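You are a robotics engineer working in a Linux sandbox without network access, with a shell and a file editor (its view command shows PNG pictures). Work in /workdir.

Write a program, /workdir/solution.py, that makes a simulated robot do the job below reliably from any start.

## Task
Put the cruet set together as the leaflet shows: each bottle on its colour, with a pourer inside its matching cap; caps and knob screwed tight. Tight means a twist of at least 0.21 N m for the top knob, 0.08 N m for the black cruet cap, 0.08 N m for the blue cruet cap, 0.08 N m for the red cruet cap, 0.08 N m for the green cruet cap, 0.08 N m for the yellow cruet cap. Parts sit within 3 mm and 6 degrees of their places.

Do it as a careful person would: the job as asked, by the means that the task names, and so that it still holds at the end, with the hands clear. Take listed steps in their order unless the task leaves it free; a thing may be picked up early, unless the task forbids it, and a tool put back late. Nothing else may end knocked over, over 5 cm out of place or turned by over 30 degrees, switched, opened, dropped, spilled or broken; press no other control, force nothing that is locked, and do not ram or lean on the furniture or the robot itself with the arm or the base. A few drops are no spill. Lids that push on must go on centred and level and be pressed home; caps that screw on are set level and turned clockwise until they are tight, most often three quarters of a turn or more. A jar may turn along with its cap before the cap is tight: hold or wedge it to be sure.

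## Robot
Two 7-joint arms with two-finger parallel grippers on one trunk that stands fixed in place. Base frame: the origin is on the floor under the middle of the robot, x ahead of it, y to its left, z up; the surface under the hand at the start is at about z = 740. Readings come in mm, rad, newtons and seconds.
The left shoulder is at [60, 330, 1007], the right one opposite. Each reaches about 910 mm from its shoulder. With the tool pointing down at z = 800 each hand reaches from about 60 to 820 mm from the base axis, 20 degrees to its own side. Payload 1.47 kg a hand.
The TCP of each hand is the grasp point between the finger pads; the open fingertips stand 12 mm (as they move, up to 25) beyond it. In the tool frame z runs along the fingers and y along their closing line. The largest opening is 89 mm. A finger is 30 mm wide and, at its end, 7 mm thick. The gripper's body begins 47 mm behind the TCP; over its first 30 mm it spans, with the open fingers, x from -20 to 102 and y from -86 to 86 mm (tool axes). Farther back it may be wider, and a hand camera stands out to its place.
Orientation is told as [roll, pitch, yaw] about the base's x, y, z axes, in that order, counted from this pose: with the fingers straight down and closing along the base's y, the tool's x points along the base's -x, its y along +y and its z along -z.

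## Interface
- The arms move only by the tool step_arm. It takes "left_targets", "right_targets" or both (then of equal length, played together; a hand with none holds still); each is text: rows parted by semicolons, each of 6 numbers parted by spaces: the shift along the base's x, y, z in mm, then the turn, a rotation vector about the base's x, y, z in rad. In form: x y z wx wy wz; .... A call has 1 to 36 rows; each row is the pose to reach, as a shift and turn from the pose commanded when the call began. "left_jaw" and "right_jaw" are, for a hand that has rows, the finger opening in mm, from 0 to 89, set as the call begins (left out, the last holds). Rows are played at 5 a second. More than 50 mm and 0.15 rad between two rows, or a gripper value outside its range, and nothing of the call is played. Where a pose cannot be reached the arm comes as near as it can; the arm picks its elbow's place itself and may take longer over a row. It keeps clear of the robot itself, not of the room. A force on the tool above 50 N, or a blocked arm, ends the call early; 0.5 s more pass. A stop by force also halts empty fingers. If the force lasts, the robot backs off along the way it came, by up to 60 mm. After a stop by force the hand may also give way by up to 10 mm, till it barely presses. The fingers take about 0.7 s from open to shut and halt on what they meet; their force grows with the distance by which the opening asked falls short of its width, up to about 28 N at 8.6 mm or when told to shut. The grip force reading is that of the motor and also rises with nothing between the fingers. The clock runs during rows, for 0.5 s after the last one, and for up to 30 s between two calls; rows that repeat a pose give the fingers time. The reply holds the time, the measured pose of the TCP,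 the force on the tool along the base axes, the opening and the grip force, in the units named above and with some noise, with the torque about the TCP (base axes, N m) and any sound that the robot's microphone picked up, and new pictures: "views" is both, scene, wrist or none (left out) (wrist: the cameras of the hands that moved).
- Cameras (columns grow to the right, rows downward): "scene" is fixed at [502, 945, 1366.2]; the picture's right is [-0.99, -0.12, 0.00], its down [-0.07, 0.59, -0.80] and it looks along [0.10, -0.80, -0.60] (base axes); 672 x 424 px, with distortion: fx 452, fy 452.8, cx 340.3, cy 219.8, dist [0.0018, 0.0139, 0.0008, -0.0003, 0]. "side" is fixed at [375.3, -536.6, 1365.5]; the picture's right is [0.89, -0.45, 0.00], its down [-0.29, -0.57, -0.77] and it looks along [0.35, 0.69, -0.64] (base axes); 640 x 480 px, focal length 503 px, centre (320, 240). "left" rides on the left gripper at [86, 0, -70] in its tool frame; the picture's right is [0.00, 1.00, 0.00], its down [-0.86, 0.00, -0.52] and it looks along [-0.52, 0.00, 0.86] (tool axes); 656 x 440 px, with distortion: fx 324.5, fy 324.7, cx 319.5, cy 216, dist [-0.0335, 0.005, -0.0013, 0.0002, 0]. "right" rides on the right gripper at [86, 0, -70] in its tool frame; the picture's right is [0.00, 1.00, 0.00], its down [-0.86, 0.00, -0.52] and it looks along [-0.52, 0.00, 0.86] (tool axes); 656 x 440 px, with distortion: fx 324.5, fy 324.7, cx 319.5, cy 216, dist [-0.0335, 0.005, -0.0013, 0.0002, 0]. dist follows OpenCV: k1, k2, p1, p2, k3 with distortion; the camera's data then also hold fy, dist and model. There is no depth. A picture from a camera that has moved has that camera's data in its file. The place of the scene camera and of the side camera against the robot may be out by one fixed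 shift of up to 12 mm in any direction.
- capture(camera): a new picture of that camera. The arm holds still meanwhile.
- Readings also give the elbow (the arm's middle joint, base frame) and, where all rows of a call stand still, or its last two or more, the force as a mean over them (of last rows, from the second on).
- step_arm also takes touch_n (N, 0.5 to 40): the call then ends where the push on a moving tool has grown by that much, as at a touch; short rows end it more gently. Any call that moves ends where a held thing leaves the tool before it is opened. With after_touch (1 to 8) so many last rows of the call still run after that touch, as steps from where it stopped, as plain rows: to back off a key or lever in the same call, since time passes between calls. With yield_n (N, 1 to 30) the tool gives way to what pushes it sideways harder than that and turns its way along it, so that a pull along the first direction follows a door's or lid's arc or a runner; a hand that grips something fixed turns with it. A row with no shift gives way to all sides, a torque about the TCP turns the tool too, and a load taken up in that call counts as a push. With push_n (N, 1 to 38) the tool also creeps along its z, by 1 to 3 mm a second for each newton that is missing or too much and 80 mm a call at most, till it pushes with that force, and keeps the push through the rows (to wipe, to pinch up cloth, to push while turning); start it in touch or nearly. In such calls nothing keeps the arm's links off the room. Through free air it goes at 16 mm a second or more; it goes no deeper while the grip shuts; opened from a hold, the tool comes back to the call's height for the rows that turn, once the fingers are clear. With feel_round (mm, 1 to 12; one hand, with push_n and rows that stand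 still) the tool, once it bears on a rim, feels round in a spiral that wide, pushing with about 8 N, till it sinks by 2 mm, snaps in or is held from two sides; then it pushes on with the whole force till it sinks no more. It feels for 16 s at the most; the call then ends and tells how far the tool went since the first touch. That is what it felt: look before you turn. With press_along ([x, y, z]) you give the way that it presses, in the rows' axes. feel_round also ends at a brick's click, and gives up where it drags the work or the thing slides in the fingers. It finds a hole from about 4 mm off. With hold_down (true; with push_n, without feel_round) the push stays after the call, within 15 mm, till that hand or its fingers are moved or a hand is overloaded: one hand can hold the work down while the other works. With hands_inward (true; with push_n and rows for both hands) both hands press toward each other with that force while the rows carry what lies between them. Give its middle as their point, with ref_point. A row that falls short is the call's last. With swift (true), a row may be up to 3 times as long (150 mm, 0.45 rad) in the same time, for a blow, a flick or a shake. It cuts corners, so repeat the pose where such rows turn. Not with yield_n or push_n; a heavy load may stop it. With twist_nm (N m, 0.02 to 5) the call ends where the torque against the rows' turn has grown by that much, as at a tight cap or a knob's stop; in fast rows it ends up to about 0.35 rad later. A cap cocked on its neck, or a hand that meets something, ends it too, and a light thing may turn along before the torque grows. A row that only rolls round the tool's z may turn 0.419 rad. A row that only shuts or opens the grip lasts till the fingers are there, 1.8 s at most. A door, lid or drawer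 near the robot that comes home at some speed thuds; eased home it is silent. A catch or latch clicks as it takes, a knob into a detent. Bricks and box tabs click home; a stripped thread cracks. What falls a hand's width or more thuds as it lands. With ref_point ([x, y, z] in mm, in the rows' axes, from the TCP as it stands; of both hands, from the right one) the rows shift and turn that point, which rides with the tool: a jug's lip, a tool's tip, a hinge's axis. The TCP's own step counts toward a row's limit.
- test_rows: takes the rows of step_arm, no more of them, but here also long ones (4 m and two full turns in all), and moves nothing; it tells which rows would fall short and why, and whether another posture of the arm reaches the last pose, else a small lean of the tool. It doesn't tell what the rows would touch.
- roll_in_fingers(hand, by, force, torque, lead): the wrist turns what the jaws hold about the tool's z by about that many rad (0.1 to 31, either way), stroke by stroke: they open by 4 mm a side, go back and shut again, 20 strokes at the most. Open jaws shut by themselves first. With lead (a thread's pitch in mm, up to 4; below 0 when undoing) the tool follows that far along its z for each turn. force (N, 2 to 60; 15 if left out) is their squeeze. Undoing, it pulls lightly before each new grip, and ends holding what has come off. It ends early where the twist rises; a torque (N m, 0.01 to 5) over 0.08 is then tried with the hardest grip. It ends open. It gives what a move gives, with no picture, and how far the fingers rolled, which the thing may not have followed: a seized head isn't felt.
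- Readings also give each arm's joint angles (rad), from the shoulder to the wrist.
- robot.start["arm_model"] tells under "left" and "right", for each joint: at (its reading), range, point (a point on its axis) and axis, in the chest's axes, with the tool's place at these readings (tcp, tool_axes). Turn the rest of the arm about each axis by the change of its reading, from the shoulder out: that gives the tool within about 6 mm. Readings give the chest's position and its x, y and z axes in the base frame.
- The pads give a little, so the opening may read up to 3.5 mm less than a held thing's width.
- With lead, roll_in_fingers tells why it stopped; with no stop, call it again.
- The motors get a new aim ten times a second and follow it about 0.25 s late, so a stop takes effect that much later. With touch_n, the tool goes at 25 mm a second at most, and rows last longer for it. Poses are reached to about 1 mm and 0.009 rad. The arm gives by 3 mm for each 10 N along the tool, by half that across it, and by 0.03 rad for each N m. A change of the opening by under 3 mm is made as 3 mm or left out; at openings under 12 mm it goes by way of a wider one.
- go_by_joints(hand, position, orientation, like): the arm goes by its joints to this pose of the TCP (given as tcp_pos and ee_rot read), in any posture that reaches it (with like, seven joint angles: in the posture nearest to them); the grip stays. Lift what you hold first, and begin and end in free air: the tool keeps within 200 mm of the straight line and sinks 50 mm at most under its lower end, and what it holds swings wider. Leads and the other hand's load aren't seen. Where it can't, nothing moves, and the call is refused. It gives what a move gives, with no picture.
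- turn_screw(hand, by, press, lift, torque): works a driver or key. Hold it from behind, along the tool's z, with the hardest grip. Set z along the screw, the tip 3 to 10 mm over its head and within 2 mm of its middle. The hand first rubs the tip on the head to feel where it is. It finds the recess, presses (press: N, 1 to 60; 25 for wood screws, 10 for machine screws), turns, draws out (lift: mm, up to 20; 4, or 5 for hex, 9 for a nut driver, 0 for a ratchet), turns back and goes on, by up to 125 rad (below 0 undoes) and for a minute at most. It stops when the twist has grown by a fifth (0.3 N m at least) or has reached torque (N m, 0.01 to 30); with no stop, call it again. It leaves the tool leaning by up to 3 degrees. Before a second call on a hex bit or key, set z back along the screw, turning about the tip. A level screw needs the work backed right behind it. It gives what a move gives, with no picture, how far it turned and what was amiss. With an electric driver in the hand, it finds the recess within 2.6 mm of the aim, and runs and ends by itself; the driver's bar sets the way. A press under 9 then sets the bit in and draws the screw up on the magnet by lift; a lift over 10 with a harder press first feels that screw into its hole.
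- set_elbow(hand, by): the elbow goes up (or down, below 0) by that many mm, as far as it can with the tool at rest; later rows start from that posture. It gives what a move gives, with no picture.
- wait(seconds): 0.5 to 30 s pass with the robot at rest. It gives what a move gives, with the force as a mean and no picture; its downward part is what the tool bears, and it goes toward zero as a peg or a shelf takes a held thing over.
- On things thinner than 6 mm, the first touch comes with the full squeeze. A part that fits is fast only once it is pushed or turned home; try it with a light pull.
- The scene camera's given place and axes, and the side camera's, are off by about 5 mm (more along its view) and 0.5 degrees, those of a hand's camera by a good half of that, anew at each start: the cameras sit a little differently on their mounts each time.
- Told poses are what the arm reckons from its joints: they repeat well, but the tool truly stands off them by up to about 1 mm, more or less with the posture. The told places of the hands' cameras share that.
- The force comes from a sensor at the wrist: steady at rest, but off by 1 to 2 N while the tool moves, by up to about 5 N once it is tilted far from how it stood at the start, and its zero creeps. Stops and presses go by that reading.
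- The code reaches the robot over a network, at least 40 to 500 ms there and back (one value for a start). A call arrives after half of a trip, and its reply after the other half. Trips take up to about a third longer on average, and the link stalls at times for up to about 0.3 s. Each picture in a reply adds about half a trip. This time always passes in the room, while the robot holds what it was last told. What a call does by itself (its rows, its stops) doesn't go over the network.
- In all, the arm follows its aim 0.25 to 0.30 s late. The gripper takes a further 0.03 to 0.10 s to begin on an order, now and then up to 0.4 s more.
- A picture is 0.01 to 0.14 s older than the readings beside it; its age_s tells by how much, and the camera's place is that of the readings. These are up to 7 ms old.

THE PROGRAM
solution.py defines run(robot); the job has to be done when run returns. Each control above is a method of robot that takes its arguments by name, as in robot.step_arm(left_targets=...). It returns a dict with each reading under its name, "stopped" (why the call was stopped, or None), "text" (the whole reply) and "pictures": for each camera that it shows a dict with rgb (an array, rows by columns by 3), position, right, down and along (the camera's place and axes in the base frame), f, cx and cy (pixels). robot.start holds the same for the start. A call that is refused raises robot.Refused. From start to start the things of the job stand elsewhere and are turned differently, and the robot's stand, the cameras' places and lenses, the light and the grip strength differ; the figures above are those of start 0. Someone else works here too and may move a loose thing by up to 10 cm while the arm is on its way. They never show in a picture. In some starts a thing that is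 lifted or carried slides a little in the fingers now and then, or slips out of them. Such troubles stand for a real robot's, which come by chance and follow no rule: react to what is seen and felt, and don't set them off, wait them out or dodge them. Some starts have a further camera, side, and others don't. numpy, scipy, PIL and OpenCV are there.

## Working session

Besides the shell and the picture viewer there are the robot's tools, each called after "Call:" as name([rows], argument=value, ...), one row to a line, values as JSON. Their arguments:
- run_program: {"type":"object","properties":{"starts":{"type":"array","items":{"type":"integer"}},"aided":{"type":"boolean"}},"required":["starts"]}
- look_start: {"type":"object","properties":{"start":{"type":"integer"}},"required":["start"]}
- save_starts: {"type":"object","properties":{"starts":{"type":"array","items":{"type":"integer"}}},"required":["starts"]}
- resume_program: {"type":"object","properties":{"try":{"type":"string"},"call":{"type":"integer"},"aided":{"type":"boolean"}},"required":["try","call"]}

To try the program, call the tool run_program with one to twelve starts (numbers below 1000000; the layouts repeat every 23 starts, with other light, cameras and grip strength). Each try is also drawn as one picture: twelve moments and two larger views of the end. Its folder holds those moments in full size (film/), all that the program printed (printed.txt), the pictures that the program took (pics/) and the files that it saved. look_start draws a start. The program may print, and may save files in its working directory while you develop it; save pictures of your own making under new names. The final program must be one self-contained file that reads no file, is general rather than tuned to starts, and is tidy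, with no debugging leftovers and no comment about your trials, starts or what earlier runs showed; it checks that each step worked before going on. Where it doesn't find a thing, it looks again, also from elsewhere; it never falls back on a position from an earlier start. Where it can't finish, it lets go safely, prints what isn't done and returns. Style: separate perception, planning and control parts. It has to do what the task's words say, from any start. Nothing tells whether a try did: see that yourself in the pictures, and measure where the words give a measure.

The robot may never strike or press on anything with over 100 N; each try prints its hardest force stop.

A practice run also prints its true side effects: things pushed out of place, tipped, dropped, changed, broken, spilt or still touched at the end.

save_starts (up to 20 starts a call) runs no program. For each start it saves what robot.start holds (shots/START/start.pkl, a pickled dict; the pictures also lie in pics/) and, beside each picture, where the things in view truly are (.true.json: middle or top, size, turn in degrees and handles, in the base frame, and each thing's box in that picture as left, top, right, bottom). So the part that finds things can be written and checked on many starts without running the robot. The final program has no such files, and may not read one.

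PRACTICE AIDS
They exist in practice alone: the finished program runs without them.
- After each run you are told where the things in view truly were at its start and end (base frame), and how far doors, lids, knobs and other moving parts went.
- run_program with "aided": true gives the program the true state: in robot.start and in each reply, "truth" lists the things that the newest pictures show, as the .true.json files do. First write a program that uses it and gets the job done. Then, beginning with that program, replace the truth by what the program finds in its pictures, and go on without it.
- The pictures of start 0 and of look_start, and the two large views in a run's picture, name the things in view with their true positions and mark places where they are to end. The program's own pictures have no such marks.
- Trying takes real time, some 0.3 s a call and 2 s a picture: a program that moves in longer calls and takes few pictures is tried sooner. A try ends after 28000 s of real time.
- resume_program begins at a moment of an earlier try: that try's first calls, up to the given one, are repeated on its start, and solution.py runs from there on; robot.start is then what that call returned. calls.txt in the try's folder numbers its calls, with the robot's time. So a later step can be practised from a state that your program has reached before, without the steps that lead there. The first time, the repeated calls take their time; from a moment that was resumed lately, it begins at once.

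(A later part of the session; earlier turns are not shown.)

Call:
run_program(starts=[449926,560235,366417,431486,360096,242430,509623,786843,909941,427471])

```text
start 449926: the program ran to its end; ended at 2302 s after 1189 calls; force stops 0; side effects: none; picture: runs/051_start449926/film.png
truly, at the start (base frame, mm): cruet stand middle [645.0, 214.0, 815.0], turned 3.0 degrees; short sleeve middle [483.0, 530.0, 768.0], turned -117.0 degrees; long sleeve middle [553.0, 571.0, 773.0], turned -62.0 degrees; ring guard middle [678.0, 412.0, 760.0], turned -87.0 degrees; black banded cruet middle [690.0, -69.0, 798.0], turned -43.0 degrees; pourer middle [456.0, -80.0, 753.0], turned -46.0 degrees; blue banded cruet middle [509.0, 32.0, 798.0], turned -87.0 degrees; pourer middle [748.0, -162.0, 763.0], turned -131.0 degrees; red banded cruet middle [683.0, 34.0, 798.0], turned 61.0 degrees; pourer middle [601.0, -48.0, 763.0], turned -7.0 degrees; green banded cruet middle [560.0, -164.0, 798.0], turned -109.0 degrees; pourer middle [797.0, -61.0, 750.0], turned 154.0 degrees; yellow banded cruet middle [606.0, 63.0, 798.0], turned -41.0 degrees; pourer middle [762.0, -102.0, 763.0], turned -141.0 degrees; top knob middle [510.0, 375.0, 763.0], turned 90.0 degrees; black cruet cap middle [441.0, -179.0, 755.0], turned -83.0 degrees
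truly, at the end (base frame, mm): cruet stand middle [411.0, 202.0, 815.0], turned 77.0 degrees; short sleeve middle [411.0, 202.0, 774.0], turned -101.0 degrees; long sleeve middle [411.0, 202.0, 845.0], turned -55.0 degrees; ring guard middle [406.0, 200.0, 802.0], turned -67.0 degrees; black banded cruet middle [468.0, 190.0, 804.0], turned 10.0 degrees; pourer middle [441.0, 253.0, 855.0], turned 52.0 degrees; blue banded cruet middle [441.0, 253.0, 804.0], turned -2.0 degrees; pourer middle [418.0, 145.0, 855.0], turned -44.0 degrees; red banded cruet middle [372.0, 245.0, 804.0], turned -173.0 degrees; pourer middle [372.0, 246.0, 855.0], turned 115.0 degrees; green banded cruet middle [359.0, 179.0, 804.0], turned 6.0 degrees; pourer middle [468.0, 190.0, 855.0], turned 81.0 degrees; yellow banded cruet middle [418.0, 145.0, 804.0], turned 13.0 degrees; pourer middle [359.0, 179.0, 855.0], turned -21.0 degrees; top knob middle [411.0, 202.0, 891.0], turned 137.0 degrees; black cruet cap middle [468.0, 190.0, 857.0], turned 47.0 degrees
Setback on trying to fit the pourer: the left hand shut to 0 mm instead of 11 mm
The cruet set is assembled.

start 560235: the program ran to its end; ended at 2866 s after 1173 calls; force stops 0; side effects: none; picture: runs/051_start560235/film.png
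truly, at the start (base frame, mm): cruet stand middle [609.0, 264.0, 815.0], turned -88.0 degrees; short sleeve middle [547.0, 625.0, 758.0], turned -65.0 degrees; long sleeve middle [477.0, 590.0, 783.0], turned -110.0 degrees; ring guard middle [649.0, 495.0, 760.0], turned -90.0 degrees; black banded cruet middle [497.0, -22.0, 798.0], turned -99.0 degrees; pourer middle [528.0, -86.0, 763.0], turned 171.0 degrees; blue banded cruet middle [533.0, 175.0, 761.0], turned -157.0 degrees; pourer middle [571.0, 32.0, 763.0], turned -5.0 degrees; red banded cruet middle [739.0, 116.0, 798.0], turned 103.0 degrees; pourer middle [683.0, -118.0, 763.0], turned -179.0 degrees; green banded cruet middle [731.0, -19.0, 798.0], turned 73.0 degrees; pourer middle [429.0, 36.0, 750.0], turned 99.0 degrees; yellow banded cruet middle [641.0, 79.0, 798.0], turned 145.0 degrees; pourer middle [596.0, -21.0, 763.0], turned -54.0 degrees; top knob middle [510.0, 425.0, 763.0], turned 90.0 degrees; black cruet cap middle [555.0, -133.0, 766.0], turned 90.0 degrees
truly, at the end (base frame, mm): cruet stand middle [402.0, 288.0, 815.0], turned -67.0 degrees; short sleeve middle [402.0, 287.0, 774.0], turned -89.0 degrees; long sleeve middle [403.0, 287.0, 845.0], turned -135.0 degrees; ring guard middle [397.0, 285.0, 802.0], turned -68.0 degrees; black banded cruet middle [349.0, 265.0, 804.0], turned -98.0 degrees; blue banded cruet middle [407.0, 228.0, 804.0], turned -90.0 degrees; pourer middle [407.0, 228.0, 855.0], turned 19.0 degrees; red banded cruet middle [460.0, 274.0, 804.0], turned 90.0 degrees; pourer middle [365.0, 333.0, 855.0], turned -153.0 degrees; green banded cruet middle [433.0, 338.0, 804.0], turned 95.0 degrees; pourer middle [349.0, 266.0, 855.0], turned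 120.0 degrees; yellow banded cruet middle [365.0, 333.0, 804.0], turned 122.0 degrees; pourer middle [433.0, 338.0, 855.0], turned -46.0 degrees; top knob middle [402.0, 288.0, 891.0], turned 77.0 degrees; black cruet cap middle [349.0, 265.0, 857.0], turned 110.0 degrees; blue cruet cap middle [407.0, 228.0, 857.0], turned 90.0 degrees
Setback on trying to fit the guard: the guard slipped
The cruet set is assembled.

start 366417: the program ran to its end; ended at 2769 s after 1187 calls; force stops 0; side effects: none; picture: runs/051_start366417/film.png
truly, at the start (base frame, mm): cruet stand middle [591.0, 159.0, 815.0], turned -85.0 degrees; short sleeve middle [629.0, 529.0, 749.0], turned 178.0 degrees; long sleeve middle [581.0, 524.0, 773.0], turned -65.0 degrees; ring guard middle [649.0, 395.0, 760.0], turned -90.0 degrees; black banded cruet middle [665.0, -86.0, 798.0], turned -88.0 degrees; pourer middle [742.0, -210.0, 763.0], turned 177.0 degrees; blue banded cruet middle [554.0, 14.0, 798.0], turned 10.0 degrees; pourer middle [708.0, -147.0, 763.0], turned -51.0 degrees; red banded cruet middle [745.0, 103.0, 788.0], turned -92.0 degrees; pourer middle [458.0, -137.0, 753.0], turned -173.0 degrees; green banded cruet middle [511.0, -94.0, 798.0], turned 101.0 degrees; pourer middle [653.0, -148.0, 763.0], turned -155.0 degrees; yellow banded cruet middle [644.0, 1.0, 798.0], turned 49.0 degrees; pourer middle [590.0, -107.0, 763.0], turned -4.0 degrees; top knob middle [510.0, 325.0, 763.0], turned 90.0 degrees; black cruet cap middle [438.0, -73.0, 755.0], turned -78.0 degrees
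truly, at the end (base frame, mm): cruet stand middle [401.0, 148.0, 815.0], turned -66.0 degrees; short sleeve middle [401.0, 147.0, 774.0], turned -134.0 degrees; long sleeve middle [401.0, 148.0, 845.0], turned -81.0 degrees; ring guard middle [397.0, 151.0, 802.0], turned -139.0 degrees; black banded cruet middle [346.0, 125.0, 804.0], turned -73.0 degrees; pourer middle [346.0, 125.0, 855.0], turned -165.0 degrees; blue banded cruet middle [406.0, 89.0, 804.0], turned -16.0 degrees; red banded cruet middle [457.0, 134.0, 804.0], turned -98.0 degrees; pourer middle [406.0, 89.0, 855.0], turned -156.0 degrees; green banded cruet middle [432.0, 197.0, 804.0], turned 136.0 degrees; pourer middle [432.0, 196.0, 855.0], turned -91.0 degrees; yellow banded cruet middle [363.0, 193.0, 804.0], turned 13.0 degrees; top knob middle [401.0, 148.0, 891.0], turned 74.0 degrees; black cruet cap middle [346.0, 125.0, 857.0], turned -166.0 degrees; blue cruet cap middle [406.0, 89.0, 857.0], turned 125.0 degrees; red cruet cap middle [457.0, 134.0, 857.0], turned -162.0 degrees
Setback on trying to make ready for the short sleeve: the stand is not where it was
The cruet set is assembled.

start 431486: the program ran to its end; ended at 2907 s after 1460 calls; force stops 0; side effects: none; picture: runs/051_start431486/film.png
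truly, at the start (base frame, mm): cruet stand middle [572.0, 102.0, 815.0], turned 75.0 degrees; short sleeve middle [672.0, 304.0, 768.0], turned 103.0 degrees; long sleeve middle [557.0, 378.0, 783.0], turned -97.0 degrees; ring guard middle [687.0, 455.0, 760.0], turned 70.0 degrees; black banded cruet middle [686.0, -132.0, 798.0], turned 130.0 degrees; pourer middle [768.0, -142.0, 763.0], turned 173.0 degrees; blue banded cruet middle [565.0, -70.0, 798.0], turned -90.0 degrees; pourer middle [584.0, -237.0, 763.0], turned -121.0 degrees; red banded cruet middle [779.0, 96.0, 788.0], turned 59.0 degrees; pourer middle [538.0, -167.0, 763.0], turned 106.0 degrees; green banded cruet middle [615.0, -145.0, 798.0], turned -90.0 degrees; pourer middle [704.0, -210.0, 763.0], turned 178.0 degrees; yellow banded cruet middle [695.0, -56.0, 798.0], turned -155.0 degrees; pourer middle [792.0, -190.0, 763.0], turned -9.0 degrees; top knob middle [560.0, 275.0, 763.0], turned 90.0 degrees; black cruet cap middle [646.0, -200.0, 766.0], turned -62.0 degrees
truly, at the end (base frame, mm): cruet stand middle [429.0, 105.0, 815.0], turned 150.0 degrees; short sleeve middle [428.0, 105.0, 774.0], turned 167.0 degrees; long sleeve middle [429.0, 105.0, 845.0], turned -64.0 degrees; ring guard middle [434.0, 104.0, 802.0], turned 77.0 degrees; black banded cruet middle [459.0, 157.0, 804.0], turned -171.0 degrees; blue banded cruet middle [390.0, 150.0, 804.0], turned 53.0 degrees; red banded cruet middle [377.0, 82.0, 804.0], turned 123.0 degrees; pourer middle [390.0, 150.0, 855.0], turned -112.0 degrees; green banded cruet middle [435.0, 49.0, 804.0], turned 20.0 degrees; pourer middle [435.0, 49.0, 855.0], turned -80.0 degrees; yellow banded cruet middle [487.0, 93.0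, 804.0], turned -109.0 degrees; pourer middle [458.0, 157.0, 855.0], turned 106.0 degrees; top knob middle [429.0, 105.0, 891.0], turned 138.0 degrees; black cruet cap middle [459.0, 157.0, 857.0], turned 44.0 degrees; blue cruet cap middle [390.0, 150.0, 857.0], turned 149.0 degrees; red cruet cap middle [377.0, 82.0, 857.0], turned -172.0 degrees
Setback on trying to fit the blue bottle: the blue bottle slipped
Setback on trying to fit the red bottle: the red bottle slipped
Setback on trying to fit the black bottle: the black bottle slipped
Setback on trying to fit the black bottle: the black bottle slipped
The cruet set is assembled.

start 360096: the program ran to its end; ended at 957 s after 463 calls; force stops 0; side effects: none; picture: runs/051_start360096/film.png
truly, at the start (base frame, mm): cruet stand middle [585.0, 100.0, 815.0], turned -90.0 degrees; short sleeve middle [502.0, 482.0, 749.0], turned -173.0 degrees; long sleeve middle [475.0, 478.0, 773.0], turned -176.0 degrees; ring guard middle [648.0, 307.0, 760.0], turned 92.0 degrees; black banded cruet middle [665.0, -145.0, 798.0], turned -90.0 degrees; pourer middle [633.0, -231.0, 763.0], turned 58.0 degrees; blue banded cruet middle [515.0, -70.0, 798.0], turned -90.0 degrees; pourer middle [531.0, -245.0, 763.0], turned -100.0 degrees; red banded cruet middle [733.0, 34.0, 760.0], turned -5.0 degrees; pourer middle [557.0, -288.0, 763.0], turned 143.0 degrees; green banded cruet middle [591.0, -161.0, 798.0], turned -120.0 degrees; pourer middle [634.0, -297.0, 763.0], turned 6.0 degrees; yellow banded cruet middle [615.0, -70.0, 798.0], turned -90.0 degrees; pourer middle [716.0, -192.0, 763.0], turned 104.0 degrees; top knob middle [510.0, 275.0, 763.0], turned 90.0 degrees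; black cruet cap middle [481.0, -133.0, 766.0], turned 77.0 degrees
truly, at the end (base frame, mm): cruet stand middle [398.0, 97.0, 815.0], turned -90.0 degrees; short sleeve middle [398.0, 97.0, 774.0], turned -167.0 degrees; long sleeve middle [425.0, 90.0, 771.0], turned -174.0 degrees; ring guard middle [403.0, 94.0, 802.0], turned 55.0 degrees; black banded cruet middle [665.0, -145.0, 798.0], turned -90.0 degrees; pourer middle [633.0, -231.0, 763.0], turned 58.0 degrees; blue banded cruet middle [515.0, -70.0, 798.0], turned -90.0 degrees; pourer middle [531.0, -245.0, 763.0], turned -100.0 degrees; red banded cruet middle [733.0, 34.0, 760.0], turned -5.0 degrees; pourer middle [557.0, -288.0, 763.0], turned 143.0 degrees; green banded cruet middle [591.0, -161.0, 798.0], turned -120.0 degrees; pourer middle [634.0, -297.0, 763.0], turned 6.0 degrees; yellow banded cruet middle [615.0, -70.0, 798.0], turned -90.0 degrees; pourer middle [716.0, -192.0, 763.0], turned 104.0 degrees; top knob middle [510.0, 275.0, 763.0], turned 90.0 degrees; black cruet cap middle [481.0, -133.0, 766.0], turned 77.0 degrees
Setback on trying to fit the short sleeve: the long sleeve slipped
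Setback on trying to fit the long sleeve: the long sleeve was not found
Setback on trying to fit the long sleeve: the long sleeve was not found
Setback on trying to fit the long sleeve: the long sleeve was not found
Setback on trying to fit the long sleeve: the long sleeve was not found
Setback on trying to fit the long sleeve: the long sleeve was not found
Setback on trying to fit the long sleeve: the long sleeve was not found
Not done: fit the long sleeve; fit the knob; tighten the knob; check the guard; fit the blue bottle; fit the red bottle; fit the green bottle; fit the yellow bottle; fit the black bottle; fit the pourer; fit the pourer; fit the pourer; fit the pourer; fit the pourer; fit the blue cap; fit the red cap; fit the green cap; fit the yellow cap; fit the black cap; tighten the red cap; tighten the green cap; tighten the yellow cap; tighten the black cap; tighten the blue cap.

start 242430: the program ran to its end; ended at 2462 s after 1224 calls; force stops 0; side effects: none; picture: runs/051_start242430/film.png
truly, at the start (base frame, mm): cruet stand middle [586.0, 315.0, 815.0], turned -91.0 degrees; short sleeve middle [482.0, 680.0, 758.0], turned -138.0 degrees; long sleeve middle [473.0, 557.0, 783.0], turned -119.0 degrees; ring guard middle [648.0, 655.0, 760.0], turned 73.0 degrees; black banded cruet middle [690.0, -54.0, 798.0], turned 122.0 degrees; pourer middle [724.0, 26.0, 763.0], turned -105.0 degrees; blue banded cruet middle [515.0, 130.0, 798.0], turned -90.0 degrees; pourer middle [468.0, 83.0, 763.0], turned 176.0 degrees; red banded cruet middle [751.0, 191.0, 788.0], turned -69.0 degrees; pourer middle [475.0, -3.0, 763.0], turned 176.0 degrees; green banded cruet middle [540.0, 60.0, 798.0], turned -159.0 degrees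; pourer middle [779.0, 53.0, 751.0], turned -74.0 degrees; yellow banded cruet middle [615.0, 130.0, 798.0], turned -90.0 degrees; pourer middle [673.0, 4.0, 763.0], turned 104.0 degrees; top knob middle [631.0, 463.0, 763.0], turned -124.0 degrees; black cruet cap middle [666.0, 96.0, 766.0], turned -93.0 degrees
truly, at the end (base frame, mm): cruet stand middle [423.0, 321.0, 815.0], turned -68.0 degrees; short sleeve middle [423.0, 321.0, 774.0], turned -168.0 degrees; long sleeve middle [422.0, 321.0, 845.0], turned -121.0 degrees; ring guard middle [428.0, 319.0, 802.0], turned 76.0 degrees; black banded cruet middle [369.0, 299.0, 804.0], turned 178.0 degrees; pourer middle [386.0, 364.0, 855.0], turned -108.0 degrees; blue banded cruet middle [428.0, 263.0, 804.0], turned -96.0 degrees; pourer middle [428.0, 263.0, 855.0], turned 177.0 degrees; red banded cruet middle [480.0, 307.0, 804.0], turned -89.0 degrees; pourer middle [480.0, 307.0, 855.0], turned -178.0 degrees; green banded cruet middle [453.0, 371.0, 804.0], turned -132.0 degrees; pourer middle [369.0, 299.0, 855.0], turned -156.0 degrees; yellow banded cruet middle [386.0, 365.0, 804.0], turned -108.0 degrees; pourer middle [453.0, 371.0, 855.0], turned 129.0 degrees; top knob middle [423.0, 321.0, 891.0], turned -97.0 degrees; black cruet cap middle [369.0, 299.0, 857.0], turned -67.0 degrees
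Setback on trying to fit the knob: the knob slipped
Setback on trying to fit the blue cap: the blue cap sat tight on the mat
The cruet set is assembled.

start 509623: the program ran to its end; ended at 2525 s after 1169 calls; force stops 0; side effects: none; picture: runs/051_start509623/film.png
truly, at the start (base frame, mm): cruet stand middle [585.0, 150.0, 815.0], turned -90.0 degrees; short sleeve middle [492.0, 484.0, 768.0], turned -90.0 degrees; long sleeve middle [509.0, 549.0, 773.0], turned 20.0 degrees; ring guard middle [674.0, 357.0, 760.0], turned -15.0 degrees; black banded cruet middle [642.0, -73.0, 798.0], turned 147.0 degrees; pourer middle [514.0, -128.0, 763.0], turned -171.0 degrees; blue banded cruet middle [557.0, 7.0, 798.0], turned 92.0 degrees; pourer middle [591.0, -139.0, 763.0], turned -5.0 degrees; red banded cruet middle [740.0, 91.0, 788.0], turned 178.0 degrees; pourer middle [633.0, -180.0, 763.0], turned 3.0 degrees; green banded cruet middle [565.0, -95.0, 798.0], turned -90.0 degrees; pourer middle [707.0, -162.0, 763.0], turned 65.0 degrees; yellow banded cruet middle [649.0, 9.0, 798.0], turned 26.0 degrees; pourer middle [550.0, -239.0, 763.0], turned -68.0 degrees; top knob middle [510.0, 325.0, 763.0], turned 90.0 degrees; black cruet cap middle [732.0, -48.0, 766.0], turned -35.0 degrees
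truly, at the end (base frame, mm): cruet stand middle [403.0, 152.0, 815.0], turned -67.0 degrees; short sleeve middle [403.0, 152.0, 774.0], turned -114.0 degrees; long sleeve middle [404.0, 152.0, 845.0], turned -127.0 degrees; ring guard middle [404.0, 146.0, 802.0], turned 6.0 degrees; black banded cruet middle [351.0, 130.0, 804.0], turned 138.0 degrees; pourer middle [408.0, 95.0, 855.0], turned 159.0 degrees; blue banded cruet middle [409.0, 95.0, 804.0], turned 44.0 degrees; pourer middle [461.0, 139.0, 855.0], turned 63.0 degrees; red banded cruet middle [461.0, 139.0, 804.0], turned -174.0 degrees; pourer middle [366.0, 195.0, 855.0], turned 52.0 degrees; green banded cruet middle [434.0, 203.0, 804.0], turned -33.0 degrees; pourer middle [351.0, 130.0, 855.0], turned 92.0 degrees; yellow banded cruet middle [366.0, 195.0, 804.0], turned 36.0 degrees; pourer middle [434.0, 203.0, 855.0], turned 22.0 degrees; top knob middle [403.0, 152.0, 891.0], turned 77.0 degrees; black cruet cap middle [351.0, 130.0, 857.0], turned -40.0 degrees
The cruet set is assembled.

start 786843: the program ran to its end; ended at 2627 s after 1212 calls; force stops 0; side effects: none; picture: runs/051_start786843/film.png
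truly, at the start (base frame, mm): cruet stand middle [585.0, 100.0, 815.0], turned -90.0 degrees; short sleeve middle [446.0, 302.0, 749.0], turned -94.0 degrees; long sleeve middle [538.0, 503.0, 749.0], turned -1.0 degrees; ring guard middle [694.0, 314.0, 760.0], turned -84.0 degrees; black banded cruet middle [470.0, -134.0, 798.0], turned 8.0 degrees; pourer middle [730.0, -292.0, 763.0], turned -73.0 degrees; blue banded cruet middle [548.0, -35.0, 798.0], turned -17.0 degrees; pourer middle [774.0, -233.0, 753.0], turned -174.0 degrees; red banded cruet middle [727.0, 117.0, 788.0], turned 135.0 degrees; pourer middle [593.0, -209.0, 763.0], turned -67.0 degrees; green banded cruet middle [541.0, -117.0, 798.0], turned 76.0 degrees; pourer middle [635.0, -208.0, 763.0], turned 113.0 degrees; yellow banded cruet middle [615.0, -70.0, 798.0], turned -90.0 degrees; pourer middle [610.0, -156.0, 763.0], turned -51.0 degrees; top knob middle [510.0, 275.0, 763.0], turned 90.0 degrees; black cruet cap middle [688.0, -157.0, 766.0], turned -147.0 degrees
truly, at the end (base frame, mm): cruet stand middle [424.0, 95.0, 815.0], turned -66.0 degrees; short sleeve middle [424.0, 96.0, 774.0], turned -20.0 degrees; long sleeve middle [424.0, 95.0, 845.0], turned -8.0 degrees; ring guard middle [419.0, 93.0, 802.0], turned -66.0 degrees; black banded cruet middle [371.0, 73.0, 804.0], turned -9.0 degrees; pourer middle [371.0, 73.0, 855.0], turned -38.0 degrees; blue banded cruet middle [429.0, 37.0, 804.0], turned -40.0 degrees; pourer middle [386.0, 139.0, 855.0], turned -107.0 degrees; red banded cruet middle [482.0, 82.0, 804.0], turned 139.0 degrees; pourer middle [481.0, 82.0, 855.0], turned -7.0 degrees; green banded cruet middle [454.0, 145.0, 804.0], turned 84.0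 degrees; pourer middle [454.0, 145.0, 855.0], turned 155.0 degrees; yellow banded cruet middle [386.0, 139.0, 804.0], turned -63.0 degrees; pourer middle [429.0, 37.0, 855.0], turned -32.0 degrees; top knob middle [424.0, 95.0, 891.0], turned 72.0 degrees; black cruet cap middle [371.0, 73.0, 857.0], turned -126.0 degrees
The cruet set is assembled.

start 909941: the program ran to its end; ended at 2118 s after 1075 calls; force stops 0; side effects: none; picture: runs/051_start909941/film.png
truly, at the start (base frame, mm): cruet stand middle [585.0, 250.0, 815.0], turned -90.0 degrees; short sleeve middle [640.0, 606.0, 768.0], turned -18.0 degrees; long sleeve middle [520.0, 599.0, 783.0], turned -178.0 degrees; ring guard middle [675.0, 460.0, 760.0], turned 102.0 degrees; black banded cruet middle [633.0, 8.0, 798.0], turned -134.0 degrees; pourer middle [437.0, 2.0, 750.0], turned 82.0 degrees; blue banded cruet middle [515.0, 80.0, 798.0], turned -90.0 degrees; pourer middle [499.0, 1.0, 763.0], turned 135.0 degrees; red banded cruet middle [732.0, 196.0, 788.0], turned 4.0 degrees; pourer middle [639.0, -90.0, 763.0], turned 117.0 degrees; green banded cruet middle [565.0, 5.0, 798.0], turned -90.0 degrees; pourer middle [712.0, -30.0, 763.0], turned 22.0 degrees; yellow banded cruet middle [624.0, 114.0, 798.0], turned -58.0 degrees; pourer middle [755.0, -9.0, 763.0], turned -130.0 degrees; top knob middle [510.0, 425.0, 763.0], turned 90.0 degrees; black cruet cap middle [560.0, -122.0, 766.0], turned 36.0 degrees
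truly, at the end (base frame, mm): cruet stand middle [424.0, 249.0, 815.0], turned -67.0 degrees; short sleeve middle [424.0, 249.0, 774.0], turned -10.0 degrees; long sleeve middle [425.0, 248.0, 845.0], turned 94.0 degrees; ring guard middle [429.0, 247.0, 802.0], turned 77.0 degrees; black banded cruet middle [372.0, 227.0, 804.0], turned -97.0 degrees; pourer middle [372.0, 227.0, 855.0], turned 73.0 degrees; blue banded cruet middle [429.0, 191.0, 804.0], turned -116.0 degrees; pourer middle [429.0, 191.0, 855.0], turned 118.0 degrees; red banded cruet middle [482.0, 235.0, 804.0], turned 5.0 degrees; pourer middle [482.0, 234.0, 855.0], turned 163.0 degrees; green banded cruet middle [455.0, 298.0, 804.0], turned -73.0 degrees; pourer middle [455.0, 298.0, 855.0], turned 27.0 degrees; yellow banded cruet middle [387.0, 293.0, 804.0], turned -87.0 degrees; pourer middle [387.0, 292.0, 855.0], turned -138.0 degrees; top knob middle [424.0, 249.0, 891.0], turned 78.0 degrees; black cruet cap middle [372.0, 227.0, 857.0], turned 99.0 degrees
The cruet set is assembled.

start 427471: the program ran to its end; ended at 2326 s after 1159 calls; force stops 0; side effects: none; picture: runs/051_start427471/film.png
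truly, at the start (base frame, mm): cruet stand middle [605.0, 200.0, 815.0], turned -94.0 degrees; short sleeve middle [546.0, 468.0, 768.0], turned 22.0 degrees; long sleeve middle [620.0, 574.0, 773.0], turned 145.0 degrees; ring guard middle [672.0, 429.0, 760.0], turned 179.0 degrees; black banded cruet middle [639.0, -41.0, 798.0], turned -10.0 degrees; pourer middle [720.0, -66.0, 763.0], turned -82.0 degrees; blue banded cruet middle [515.0, 30.0, 798.0], turned -90.0 degrees; pourer middle [490.0, -161.0, 763.0], turned -115.0 degrees; red banded cruet middle [741.0, 93.0, 788.0], turned -95.0 degrees; pourer middle [515.0, -120.0, 763.0], turned 159.0 degrees; green banded cruet middle [496.0, -34.0, 798.0], turned -44.0 degrees; pourer middle [593.0, -92.0, 763.0], turned -150.0 degrees; yellow banded cruet middle [651.0, 27.0, 798.0], turned -55.0 degrees; pourer middle [646.0, -113.0, 763.0], turned 4.0 degrees; top knob middle [510.0, 375.0, 763.0], turned 90.0 degrees; black cruet cap middle [538.0, -204.0, 766.0], turned 87.0 degrees
truly, at the end (base frame, mm): cruet stand middle [401.0, 203.0, 815.0], turned -67.0 degrees; short sleeve middle [401.0, 203.0, 774.0], turned -12.0 degrees; long sleeve middle [401.0, 203.0, 845.0], turned 149.0 degrees; ring guard middle [405.0, 208.0, 802.0], turned 149.0 degrees; black banded cruet middle [349.0, 181.0, 804.0], turned 34.0 degrees; pourer middle [349.0, 181.0, 855.0], turned -35.0 degrees; blue banded cruet middle [407.0, 145.0, 804.0], turned -150.0 degrees; pourer middle [459.0, 190.0, 855.0], turned -69.0 degrees; red banded cruet middle [459.0, 190.0, 804.0], turned -81.0 degrees; pourer middle [406.0, 145.0, 855.0], turned 117.0 degrees; green banded cruet middle [431.0, 254.0, 804.0], turned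 -4.0 degrees; pourer middle [431.0, 254.0, 855.0], turned -109.0 degrees; yellow banded cruet middle [363.0, 247.0, 804.0], turned -63.0 degrees; pourer middle [363.0, 247.0, 855.0], turned 31.0 degrees; top knob middle [401.0, 203.0, 891.0], turned 75.0 degrees; black cruet cap middle [349.0, 181.0, 857.0], turned 154.0 degrees
Setback on trying to fit the yellow cap: the right hand shut to 0 mm instead of 31 mm
The cruet set is assembled.
```

View /workdir/runs/051_start360096/film.png

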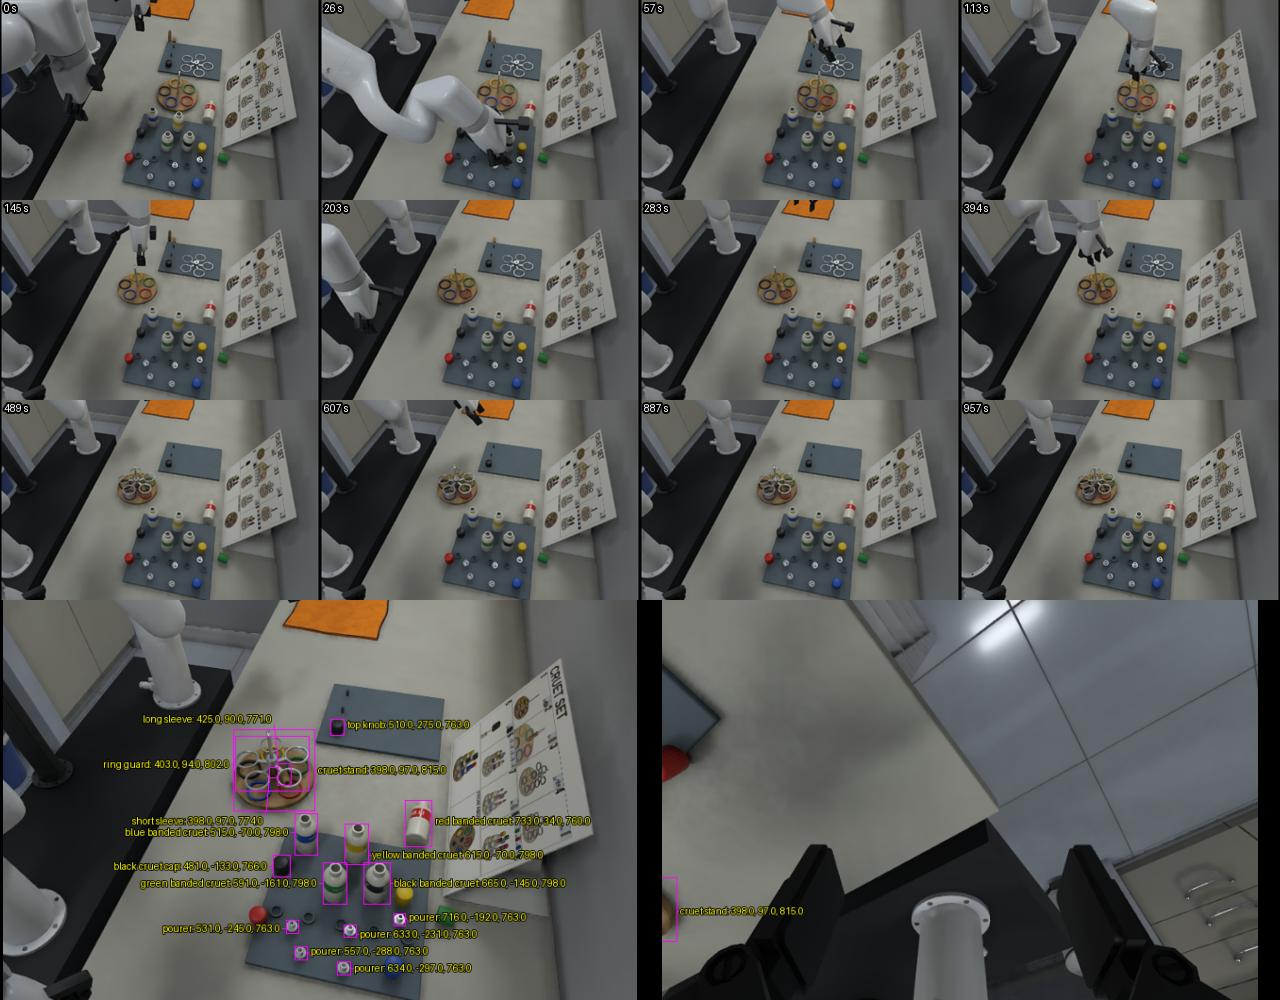

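```bash
cd /workdir; cat dev/ends.py; ls runs/051_start360096 runs/051_start360096/film; ls runs/051_start360096/pics | wc -l; cut -c1-170 runs/051_start360096/calls.txt | sed -n 1,5p
```

```text
"""Montage of the last scene moment and the last left-hand picture of each try of a run."""
import sys,glob
from PIL import Image, ImageDraw
dirs=[d for p in sys.argv[2:] for d in sorted(glob.glob('/workdir/runs/'+p))]
W,H=640,430
im=Image.new('RGB',(2*W,H*len(dirs)))
for i,d in enumerate(dirs):
    a=Image.open(sorted(glob.glob(d+'/film/*.png'))[-1]).convert('RGB'); a.thumbnail((W,H)); im.paste(a,(0,i*H))
    ps=sorted(glob.glob(d+'/pics/*left*.png')+glob.glob(d+'/pics/*left*.jpg'),key=lambda p:int(p.split('/')[-1].split('_')[0]))
    b=Image.open(ps[-1]).convert('RGB'); b.thumbnail((W,H)); im.paste(b,(W,i*H))
    ImageDraw.Draw(im).text((4,i*H+14),d.split('/')[-1]+' '+ps[-1].split('/')[-1],fill=(255,255,0))
im.save(sys.argv[1])
runs/051_start360096:
calls.txt
film
film.png
pics
printed.txt
solution.py

runs/051_start360096/film:
00_0s.png
01_26s.png
02_57s.png
03_113s.png
04_145s.png
05_203s.png
06_283s.png
07_394s.png
08_489s.png
09_607s.png
10_887s.png
11_957s.png
340
1 4.0 s go_by_joints
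2 7.8 s go_by_joints
3 9.9 s step_arm
4 10.2 s capture
5 11.9 s step_arm
```

```bash
cd /workdir && sed -n 1,330p src/60_job.py
```

```text
# --------------------------------------------------------------------------------------------
# The job: looking
# --------------------------------------------------------------------------------------------

# Where each camera goes to see the whole table (x, y, the hand's lean in degrees), and how these
# places are shifted from one survey to the next.
SURVEY = {"left": [(470, 600, 36), (670, 600, 33), (670, 380, 33), (670, 160, 33), (470, 160, 36), (470, 380, 36),
                   (380, 160, 0), (390, 380, 0), (380, 640, 8)],
          "right": [(470, -240, 36), (690, -240, 33), (690, -110, 33), (670, 20, 33), (470, 20, 36), (470, -110, 36),
                    (380, 20, 0), (380, -160, 0), (390, -360, 0)]}
SURVEY_SHIFTS = [(0, 0, 0), (-30, -60, 0), (15, 60, 0)]


class Lookout:
    """Moves the cameras about and keeps the bench up to date."""

    def __init__(self, robot):
        self.robot, self.bench = robot, Bench()
        self.arms = {side: Arm(robot, side) for side in SIDES}
        self.left, self.right = self.arms.values()
        self.finger_views = []
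        self.survey_shifts = cycle(SURVEY_SHIFTS)

    def use(self, side):
        """An arm, with the other one out of its way."""
        self.arms["left" if side == "right" else "right"].park(self.bench.relief())
        return self.arms[side]

    def look_from(self, arm, pose, opening=None):
        arm.travel(pose, self.bench.relief(), opening)
        if arm.aim.origin[2] > pose.origin[2] + 5 and arm.glide(pose, touch_n=4):
            raise Setback(f"the {arm.side} hand met something")
        return arm.look()

    def calibrate_cameras(self):
        """Learns from each hand's own fingers how its camera sits, and from the bare table its colour cast."""
        finger_views = []
        for arm in self.arms.values():
            arm.home()
        for arm in self.arms.values():
            arm.glide(Pose(np.array([380, arm.shoulder[1], 930]), hand_axes(0.0, 25 * DEG)), jaw=0)
            views = [arm.look()]
            arm.grip(89)
            views.append(arm.look())
            find_fingers(arm.camera, views)
            calibrate(views)
            arm.camera.tint = table_tint(views[0])
            finger_views += views
        self.finger_views = finger_views

    def sweep(self):
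        """Views of the whole table."""
        shift, views = next(self.survey_shifts), []
        for side in ("right", "left"):
            arm = self.use(side)
            for x, y, lean in SURVEY[side]:
                eye = np.array([x, y, TABLE + 315]) + shift
                axes = hand_axes(arm.outward(eye), lean * DEG)
                views.append(self.look_from(arm, Pose(eye - axes @ EYE, axes), 89))
        return views

    def survey(self):
        """Finds the stand and the loose parts anew; returns whether it found all."""
        bench, views = self.bench, self.sweep()
        if not bench.mats:
            mats = find_mats(views)
            if len(mats) < 2:
                raise Setback("the mats were not found")
            *bench.mats, bench.leaflet = calibrate(self.finger_views, views, [*mats, find_leaflet(views, mats)])
        stand = find_stand(views, stand_with(tuple(bench.fitted)))
        if not stand:
            raise Setback("the stand was not found")
        bench.stand = replace(stand, shape=STAND)
        wanted = [part.kind for part in KIT if part not in bench.fitted]
        finder = Finder(views, [stand, bench.leaflet], bench.mats, work_area(bench.mats))
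        bench.loose = [upmost(part) for part in finder.find(wanted)]
        LOG('SURVEY', brief(stand), len(wanted), len(bench.loose), *map(brief, bench.loose))
        return len(bench.loose) == len(wanted)

    def see_stand(self, view, others=()):
        """Takes the stand's place from a view."""
        bench = self.bench
        stand = track(bench.assembly(), [view], [*bench.loose, *others])
        if stand.score < 0.35:
            LOG('LOST', brief(stand))
            raise Setback("the stand is not where it was")
        bench.stand = replace(stand, shape=STAND)
        bench.stand = refine(bench.stand, [view], SLIDE_AND_TURN, [*bench.things(bench.stand), *others], (3, 2, 2))
        LOG('STAND', brief(stand), brief(bench.stand))

    def look_at_stand(self, step=KIT[0], twist=0):
        """A view with the left camera over a seat on the stand; the twist is in degrees."""
        arm, place = self.left, self.bench.on_stand(step).origin
        axes = hand_axes(arm.outward(place) + twist * DEG)
        view = self.look_from(arm, Pose(at_height(place, CRUISE) - axes @ [35, 0, 0], axes), 89)
        self.see_stand(view)
        return view

    def inspect(self, part, grasp):
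        """Finds a loose part anew from close by, if possible with the hand that is to take it."""
        bench, relief, views = self.bench, self.bench.relief(), []
        for arm in sorted(self.arms.values(), key=lambda arm: arm.side != grasp.side):
            for pose in viewpoints(arm, part, grasp.pose, bench.things(part), relief, 2 if stands(part) else 3):
                if self.use(arm.side).can_visit([(pose, None)], relief):
                    views.append(self.look_from(arm, pose, 89))
            if len(views) >= 2:
                break
        seen = find_again(part, views, bench.things(part), bench.mats)
        LOG('INSPECT', brief(part), '->', brief(seen)); near(self.robot, part)
        if not seen:
            raise Setback(f"the {part.name} is not where it was")
        bench.loose[bench.loose.index(part)] = seen
        return seen

    def see_load(self, view):
        """Takes the height of the left hand's load in its fingers, and the stand's place, from a view."""
        arm = self.left
        held = arm.load.at(arm.pose)
        arm.load = replace(arm.load, part=find_in_hand(held, view), pose=arm.pose)
        LOG('INHAND', arm.load.part.origin[2] - held.origin[2], brief(held)); near(self.robot, held)
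        self.see_stand(view, [arm.load.part])

    def sees_on_rod(self, step):
        """Whether the short sleeve or the guard shows in its seat, from one of several sides."""
        bench = self.bench
        for twist in (0, 70, -70):
            view = self.look_at_stand(step, twist)
            seat = bench.on_stand(step)
            if step.shape is GUARD:
                seen = find_guard_turn(seat, view, bench.things())
            else:
                seen = refine(seat, [view], (2, 2, 4, 0, 0, 0), bench.things(), (6, 4, 3, 2))
            LOG('CHECK', step.name, seen.origin - seat.origin, '%.2f' % presence(seen, view, bench.things())); near(self.robot, seat)
            shows = presence(seen, view, bench.things()) > LEAST_PRESENCE[step.shape]
            if shows and norm(seen.origin - seat.origin) < 4:
                return True
        return False

    def feels_on_rod(self, step):
        """Whether the fingers, shut on the rod, find the long sleeve there."""
        arm, (station, width) = self.left, STANDING_GRIP[step.shape]
        self.look_at_stand(step)
        pose = grip_pose(self.bench.on_stand(step), station, width, arm.aim.axes)
        arm.travel(pose, self.bench.relief(), width + 14)
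        approach(arm, pose)
        arm.grip(0)
        found = abs(arm.opening - width) < 3.5
        arm.grip(width + 14)
        return found

    def feel_seat(self, step):
        """How far the top of what is in a seat stands above that of a seated part."""
        seat = self.bench.on_stand(step)
        radial = heading_of(seat.origin - self.bench.stand.origin)
        self.look_at_stand(step, wrap(radial - self.left.outward(seat.origin), np.pi) / DEG)
        return touch_top(self.left, self.bench.on_stand(step))


# --------------------------------------------------------------------------------------------
# The job: fetching
# --------------------------------------------------------------------------------------------

class Fetcher(Lookout):
    """Moves loose things about; misses lists the poses at which a grasp has failed."""

    def __init__(self, robot):
        super().__init__(robot)
        self.misses = []

    def untried(self, grasp):
        pose = grasp.pose
        return all(norm(pose.origin - miss.origin) > 8 or norm(pose.turn_to(miss)) > 0.2 for miss in self.misses)

    def choose(self, part, at_hand=None, keep_off=None):
        """The best grasp that an arm can carry out, and a pose to let go at, or None if the part can go to its seat."""
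        bench, relief = self.bench, self.bench.relief(part)
        if stands(part) and keep_off is None:
            for grasp in grasps(self.left, part, relief, straight_grips(part))[:12]:
                if self.untried(grasp) and self.use("left").can_visit([(grasp.pose, None)], bench.relief()):
                    return grasp, None
        spots = free_spots(bench.relief(part, keep_off=keep_off), bench.mats)
        for grips in (firm_grips, pinches):
            for grasp, release in islice(transfers(part, grips(part), relief, spots, at_hand), 60):
                stops = [(grasp.pose, None), (release, grasp)]
                if self.untried(grasp) and self.use(grasp.side).can_visit(stops, relief):
                    return grasp, release
        return None, None

    def seize(self, grasp):
        """Carries out a grasp, which counts as a miss unless it works."""
        self.misses.append(grasp.pose)
        pick(self.arms[grasp.side], grasp, self.bench.relief())
        self.misses.clear()

    def take(self, part, keep_off=None):
        """Looks closely at a part and picks it up. Returns it in the left hand, or set down in a better way.

        Returns None if it cannot be taken.
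        """
        bench = self.bench
        for arm in self.arms.values():
            if arm.wound_up:
                arm.park(bench.relief())
        grasp, _ = self.choose(part, None, keep_off)
        if grasp:
            part = self.inspect(part, grasp)
            self.arms[grasp.side].raise_elbow()
            grasp, release = self.choose(part, grasp.side, keep_off)
        if not grasp:
            return None
        arm = self.arms[grasp.side]
        LOG('GRASP', arm.side, '%.1f' % grasp.merit, grasp.opening, arm.coordinates(grasp.pose), arm.coordinates(release) if release else 'final')
        self.seize(grasp)
        bench.loose.remove(part)
        if not withdraw(arm):
            lever_off(arm, bench.relief())
            raise Setback(f"the {part.name} sat tight on the mat")
        if release:
            part = upmost(set_down(arm, release, bench.relief()))
            bench.loose.append(part)
        return part

    def make_room(self, place):
        """Moves one of the loose parts round a place away from it."""
        for part in sorted(self.bench.loose, key=lambda part: apart(part.middle, place) - part.shape.radius):
            if 10 < apart(part.middle, place) < 150 + part.shape.radius and self.take(part, keep_off=place):
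                return
        raise Setback("there is no room for the hand")

    def take_from_beside_stand(self, part):
        """Takes a part that lies right by the stand to a free spot, with the stand moved away meanwhile."""
        bench, place = self.bench, self.bench.stand.origin
        self.use("left")
        self.look_at_stand()
        self.move_stand(spot_aside(bench.stand, part, bench.relief(bench.stand, *bench.fitted), bench.mats))
        if not self.take(part, keep_off=place):
            self.make_room(part.middle)
        self.use("left")
        self.draw_up_stand()

    def fetch(self, step):
        """Gets a part for this step into the left hand, upright."""
        for _ in range(7):
            parts = [part for part in self.bench.loose if part.kind == step.kind]
            if not parts:
                raise Setback(f"the {step.name} was not found")
            parts.sort(key=lambda part: 300 * part.tilt + apart(part.origin, self.left.shoulder))
            if self.bench.handle() and self.bench.lies_by_stand(parts[0]):
                self.take_from_beside_stand(parts[0])
            elif not any(map(self.take, parts)):
                self.make_room(parts[0].middle)
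            if self.left.load:
                return
        raise Setback(f"the {step.name} could not be stood up")

    def put_aside(self, arm):
        """Takes a load to a free spot if it can, lowers it till it touches and lets go."""
        bench = self.bench
        relief, wary = bench.relief(), bench.relief(keep_off=bench.stand.origin)
        spots = free_spots(wary, bench.mats)
        for _, pose in (way for spot in spots for way in set_downs(arm, arm.load, [spot], relief)[:3]):
            if arm.can_visit([(pose, arm.load)], relief):
                with suppress(OutOfReach):
                    arm.travel(pose, wary)
                break
        lower(arm, arm.aim.raised(TABLE - arm.load.at(arm.aim).skin()[:, 2].min()), MOST_SAG, 3)
        let_go(arm, 6)

    def clear_hands(self):
        """Lets go of everything and parks both hands."""
        for arm in sorted(self.arms.values(), key=lambda arm: not arm.load):
            if arm.load and (self.bench.relief().depth(arm.load.at(arm.pose).skin()) < -8 or withdraw(arm)):
                self.put_aside(arm)
            arm.load = None
            if arm.squeeze > 5:
                arm.grip(arm.opening + 8)
            arm.park(self.bench.relief())

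    def move_stand(self, spot):
        """Carries the stand to a spot by its handle; after a miss it first looks whether the stand leans."""
        arm, bench = self.left, self.bench
        if self.misses:
            views = [self.look_at_stand(twist=twist) for twist in (60, -60)]
            bench.stand = replace(best(leaning_fits(bench.assembly(), views, bench.loose))[0], shape=STAND)
        handle = bench.handle()
        (station, width), upright = STANDING_GRIP[handle.shape], hand_axes(arm.outward(handle.origin))
        pose = grip_pose(handle, station, width, turned(np.cross(UP, handle.axis)) @ upright)
        self.seize(Grasp("left", bench.assembly(), pose, width, 44))
        arm.glide(arm.aim.raised(25), 8, rest=0)
        stand = set_down(arm, arm.load.pose_for(spot, upright), bench.relief(bench.stand, *bench.fitted))
        bench.stand = resting(STAND, stand.origin, TABLE, stand.heading)
        self.look_at_stand()

    def draw_up_stand(self):
        """Brings the stand to where both hands can work on it."""
        bench = self.bench
        self.look_at_stand()
        if bench.work_spot is None or apart(bench.work_spot, bench.stand.origin) > 15:
            bench.work_spot = work_spot(bench.relief(bench.stand, *bench.fitted), bench.mats)
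            LOG('SPOT', bench.work_spot)
            if apart(bench.work_spot, bench.stand.origin) > 15:
                self.use("left")
                self.move_stand(bench.work_spot)


# --------------------------------------------------------------------------------------------
# The job: the leaflet's steps
# --------------------------------------------------------------------------------------------

class Assembler(Fetcher):
    """Goes through the leaflet's steps, looking before each and checking it afterwards."""
    SETBACKS_A_TASK, SETBACKS_IN_ALL = 6, 24

    def __init__(self, robot):
        super().__init__(robot)
        self.done, self.setbacks = set(), 0

    def set_up_stand(self, step):
        """Draws the stand up and looks at it from all sides, which also tells more closely how the left camera sits."""
        bench = self.bench
        self.draw_up_stand()
        views = [self.look_at_stand(step, twist) for twist in (45, 135, -135, -45)]
        bench.stand, = calibrate(self.finger_views, views, [bench.stand], bench.loose)
        LOG('CAL', brief(bench.stand), self.left.camera.shift, self.left.camera.turn * 1000)

    def aim_at_seat(self, step):
        """Looks at the load and at its seat; returns the pose that puts the one in the other."""
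        arm, bench = self.left, self.bench
        goal = seating(arm, arm.load, bench.on_stand(step), bench.relief())
        beside = goal.moved(-45 * goal.axes[:, 0] + (WAY_IN[step.shape][0] + 20) * UP)
```

```bash
cd /workdir && python3 - <<'E'
import glob
from PIL import Image, ImageDraw
dirs=[d for d in sorted(glob.glob('runs/051_*')) if '360096' not in d]
W,H=520,349
im=Image.new('RGB',(3*W,3*H))
for i,d in enumerate(dirs):
    ps=sorted(glob.glob(d+'/pics/*left*.png')+glob.glob(d+'/pics/*left*.jpg'),key=lambda p:int(p.split('/')[-1].split('_')[0]))
    b=Image.open(ps[-1]).convert('RGB'); b.thumbnail((W,H)); im.paste(b,((i%3)*W,(i//3)*H))
    ImageDraw.Draw(im).text(((i%3)*W+4,(i//3)*H+4),d.split('/')[-1]+' '+ps[-1].split('/')[-1],fill=(255,255,0))
im.save('tmp/ends051.png')
E
```

```text
(no output)
```

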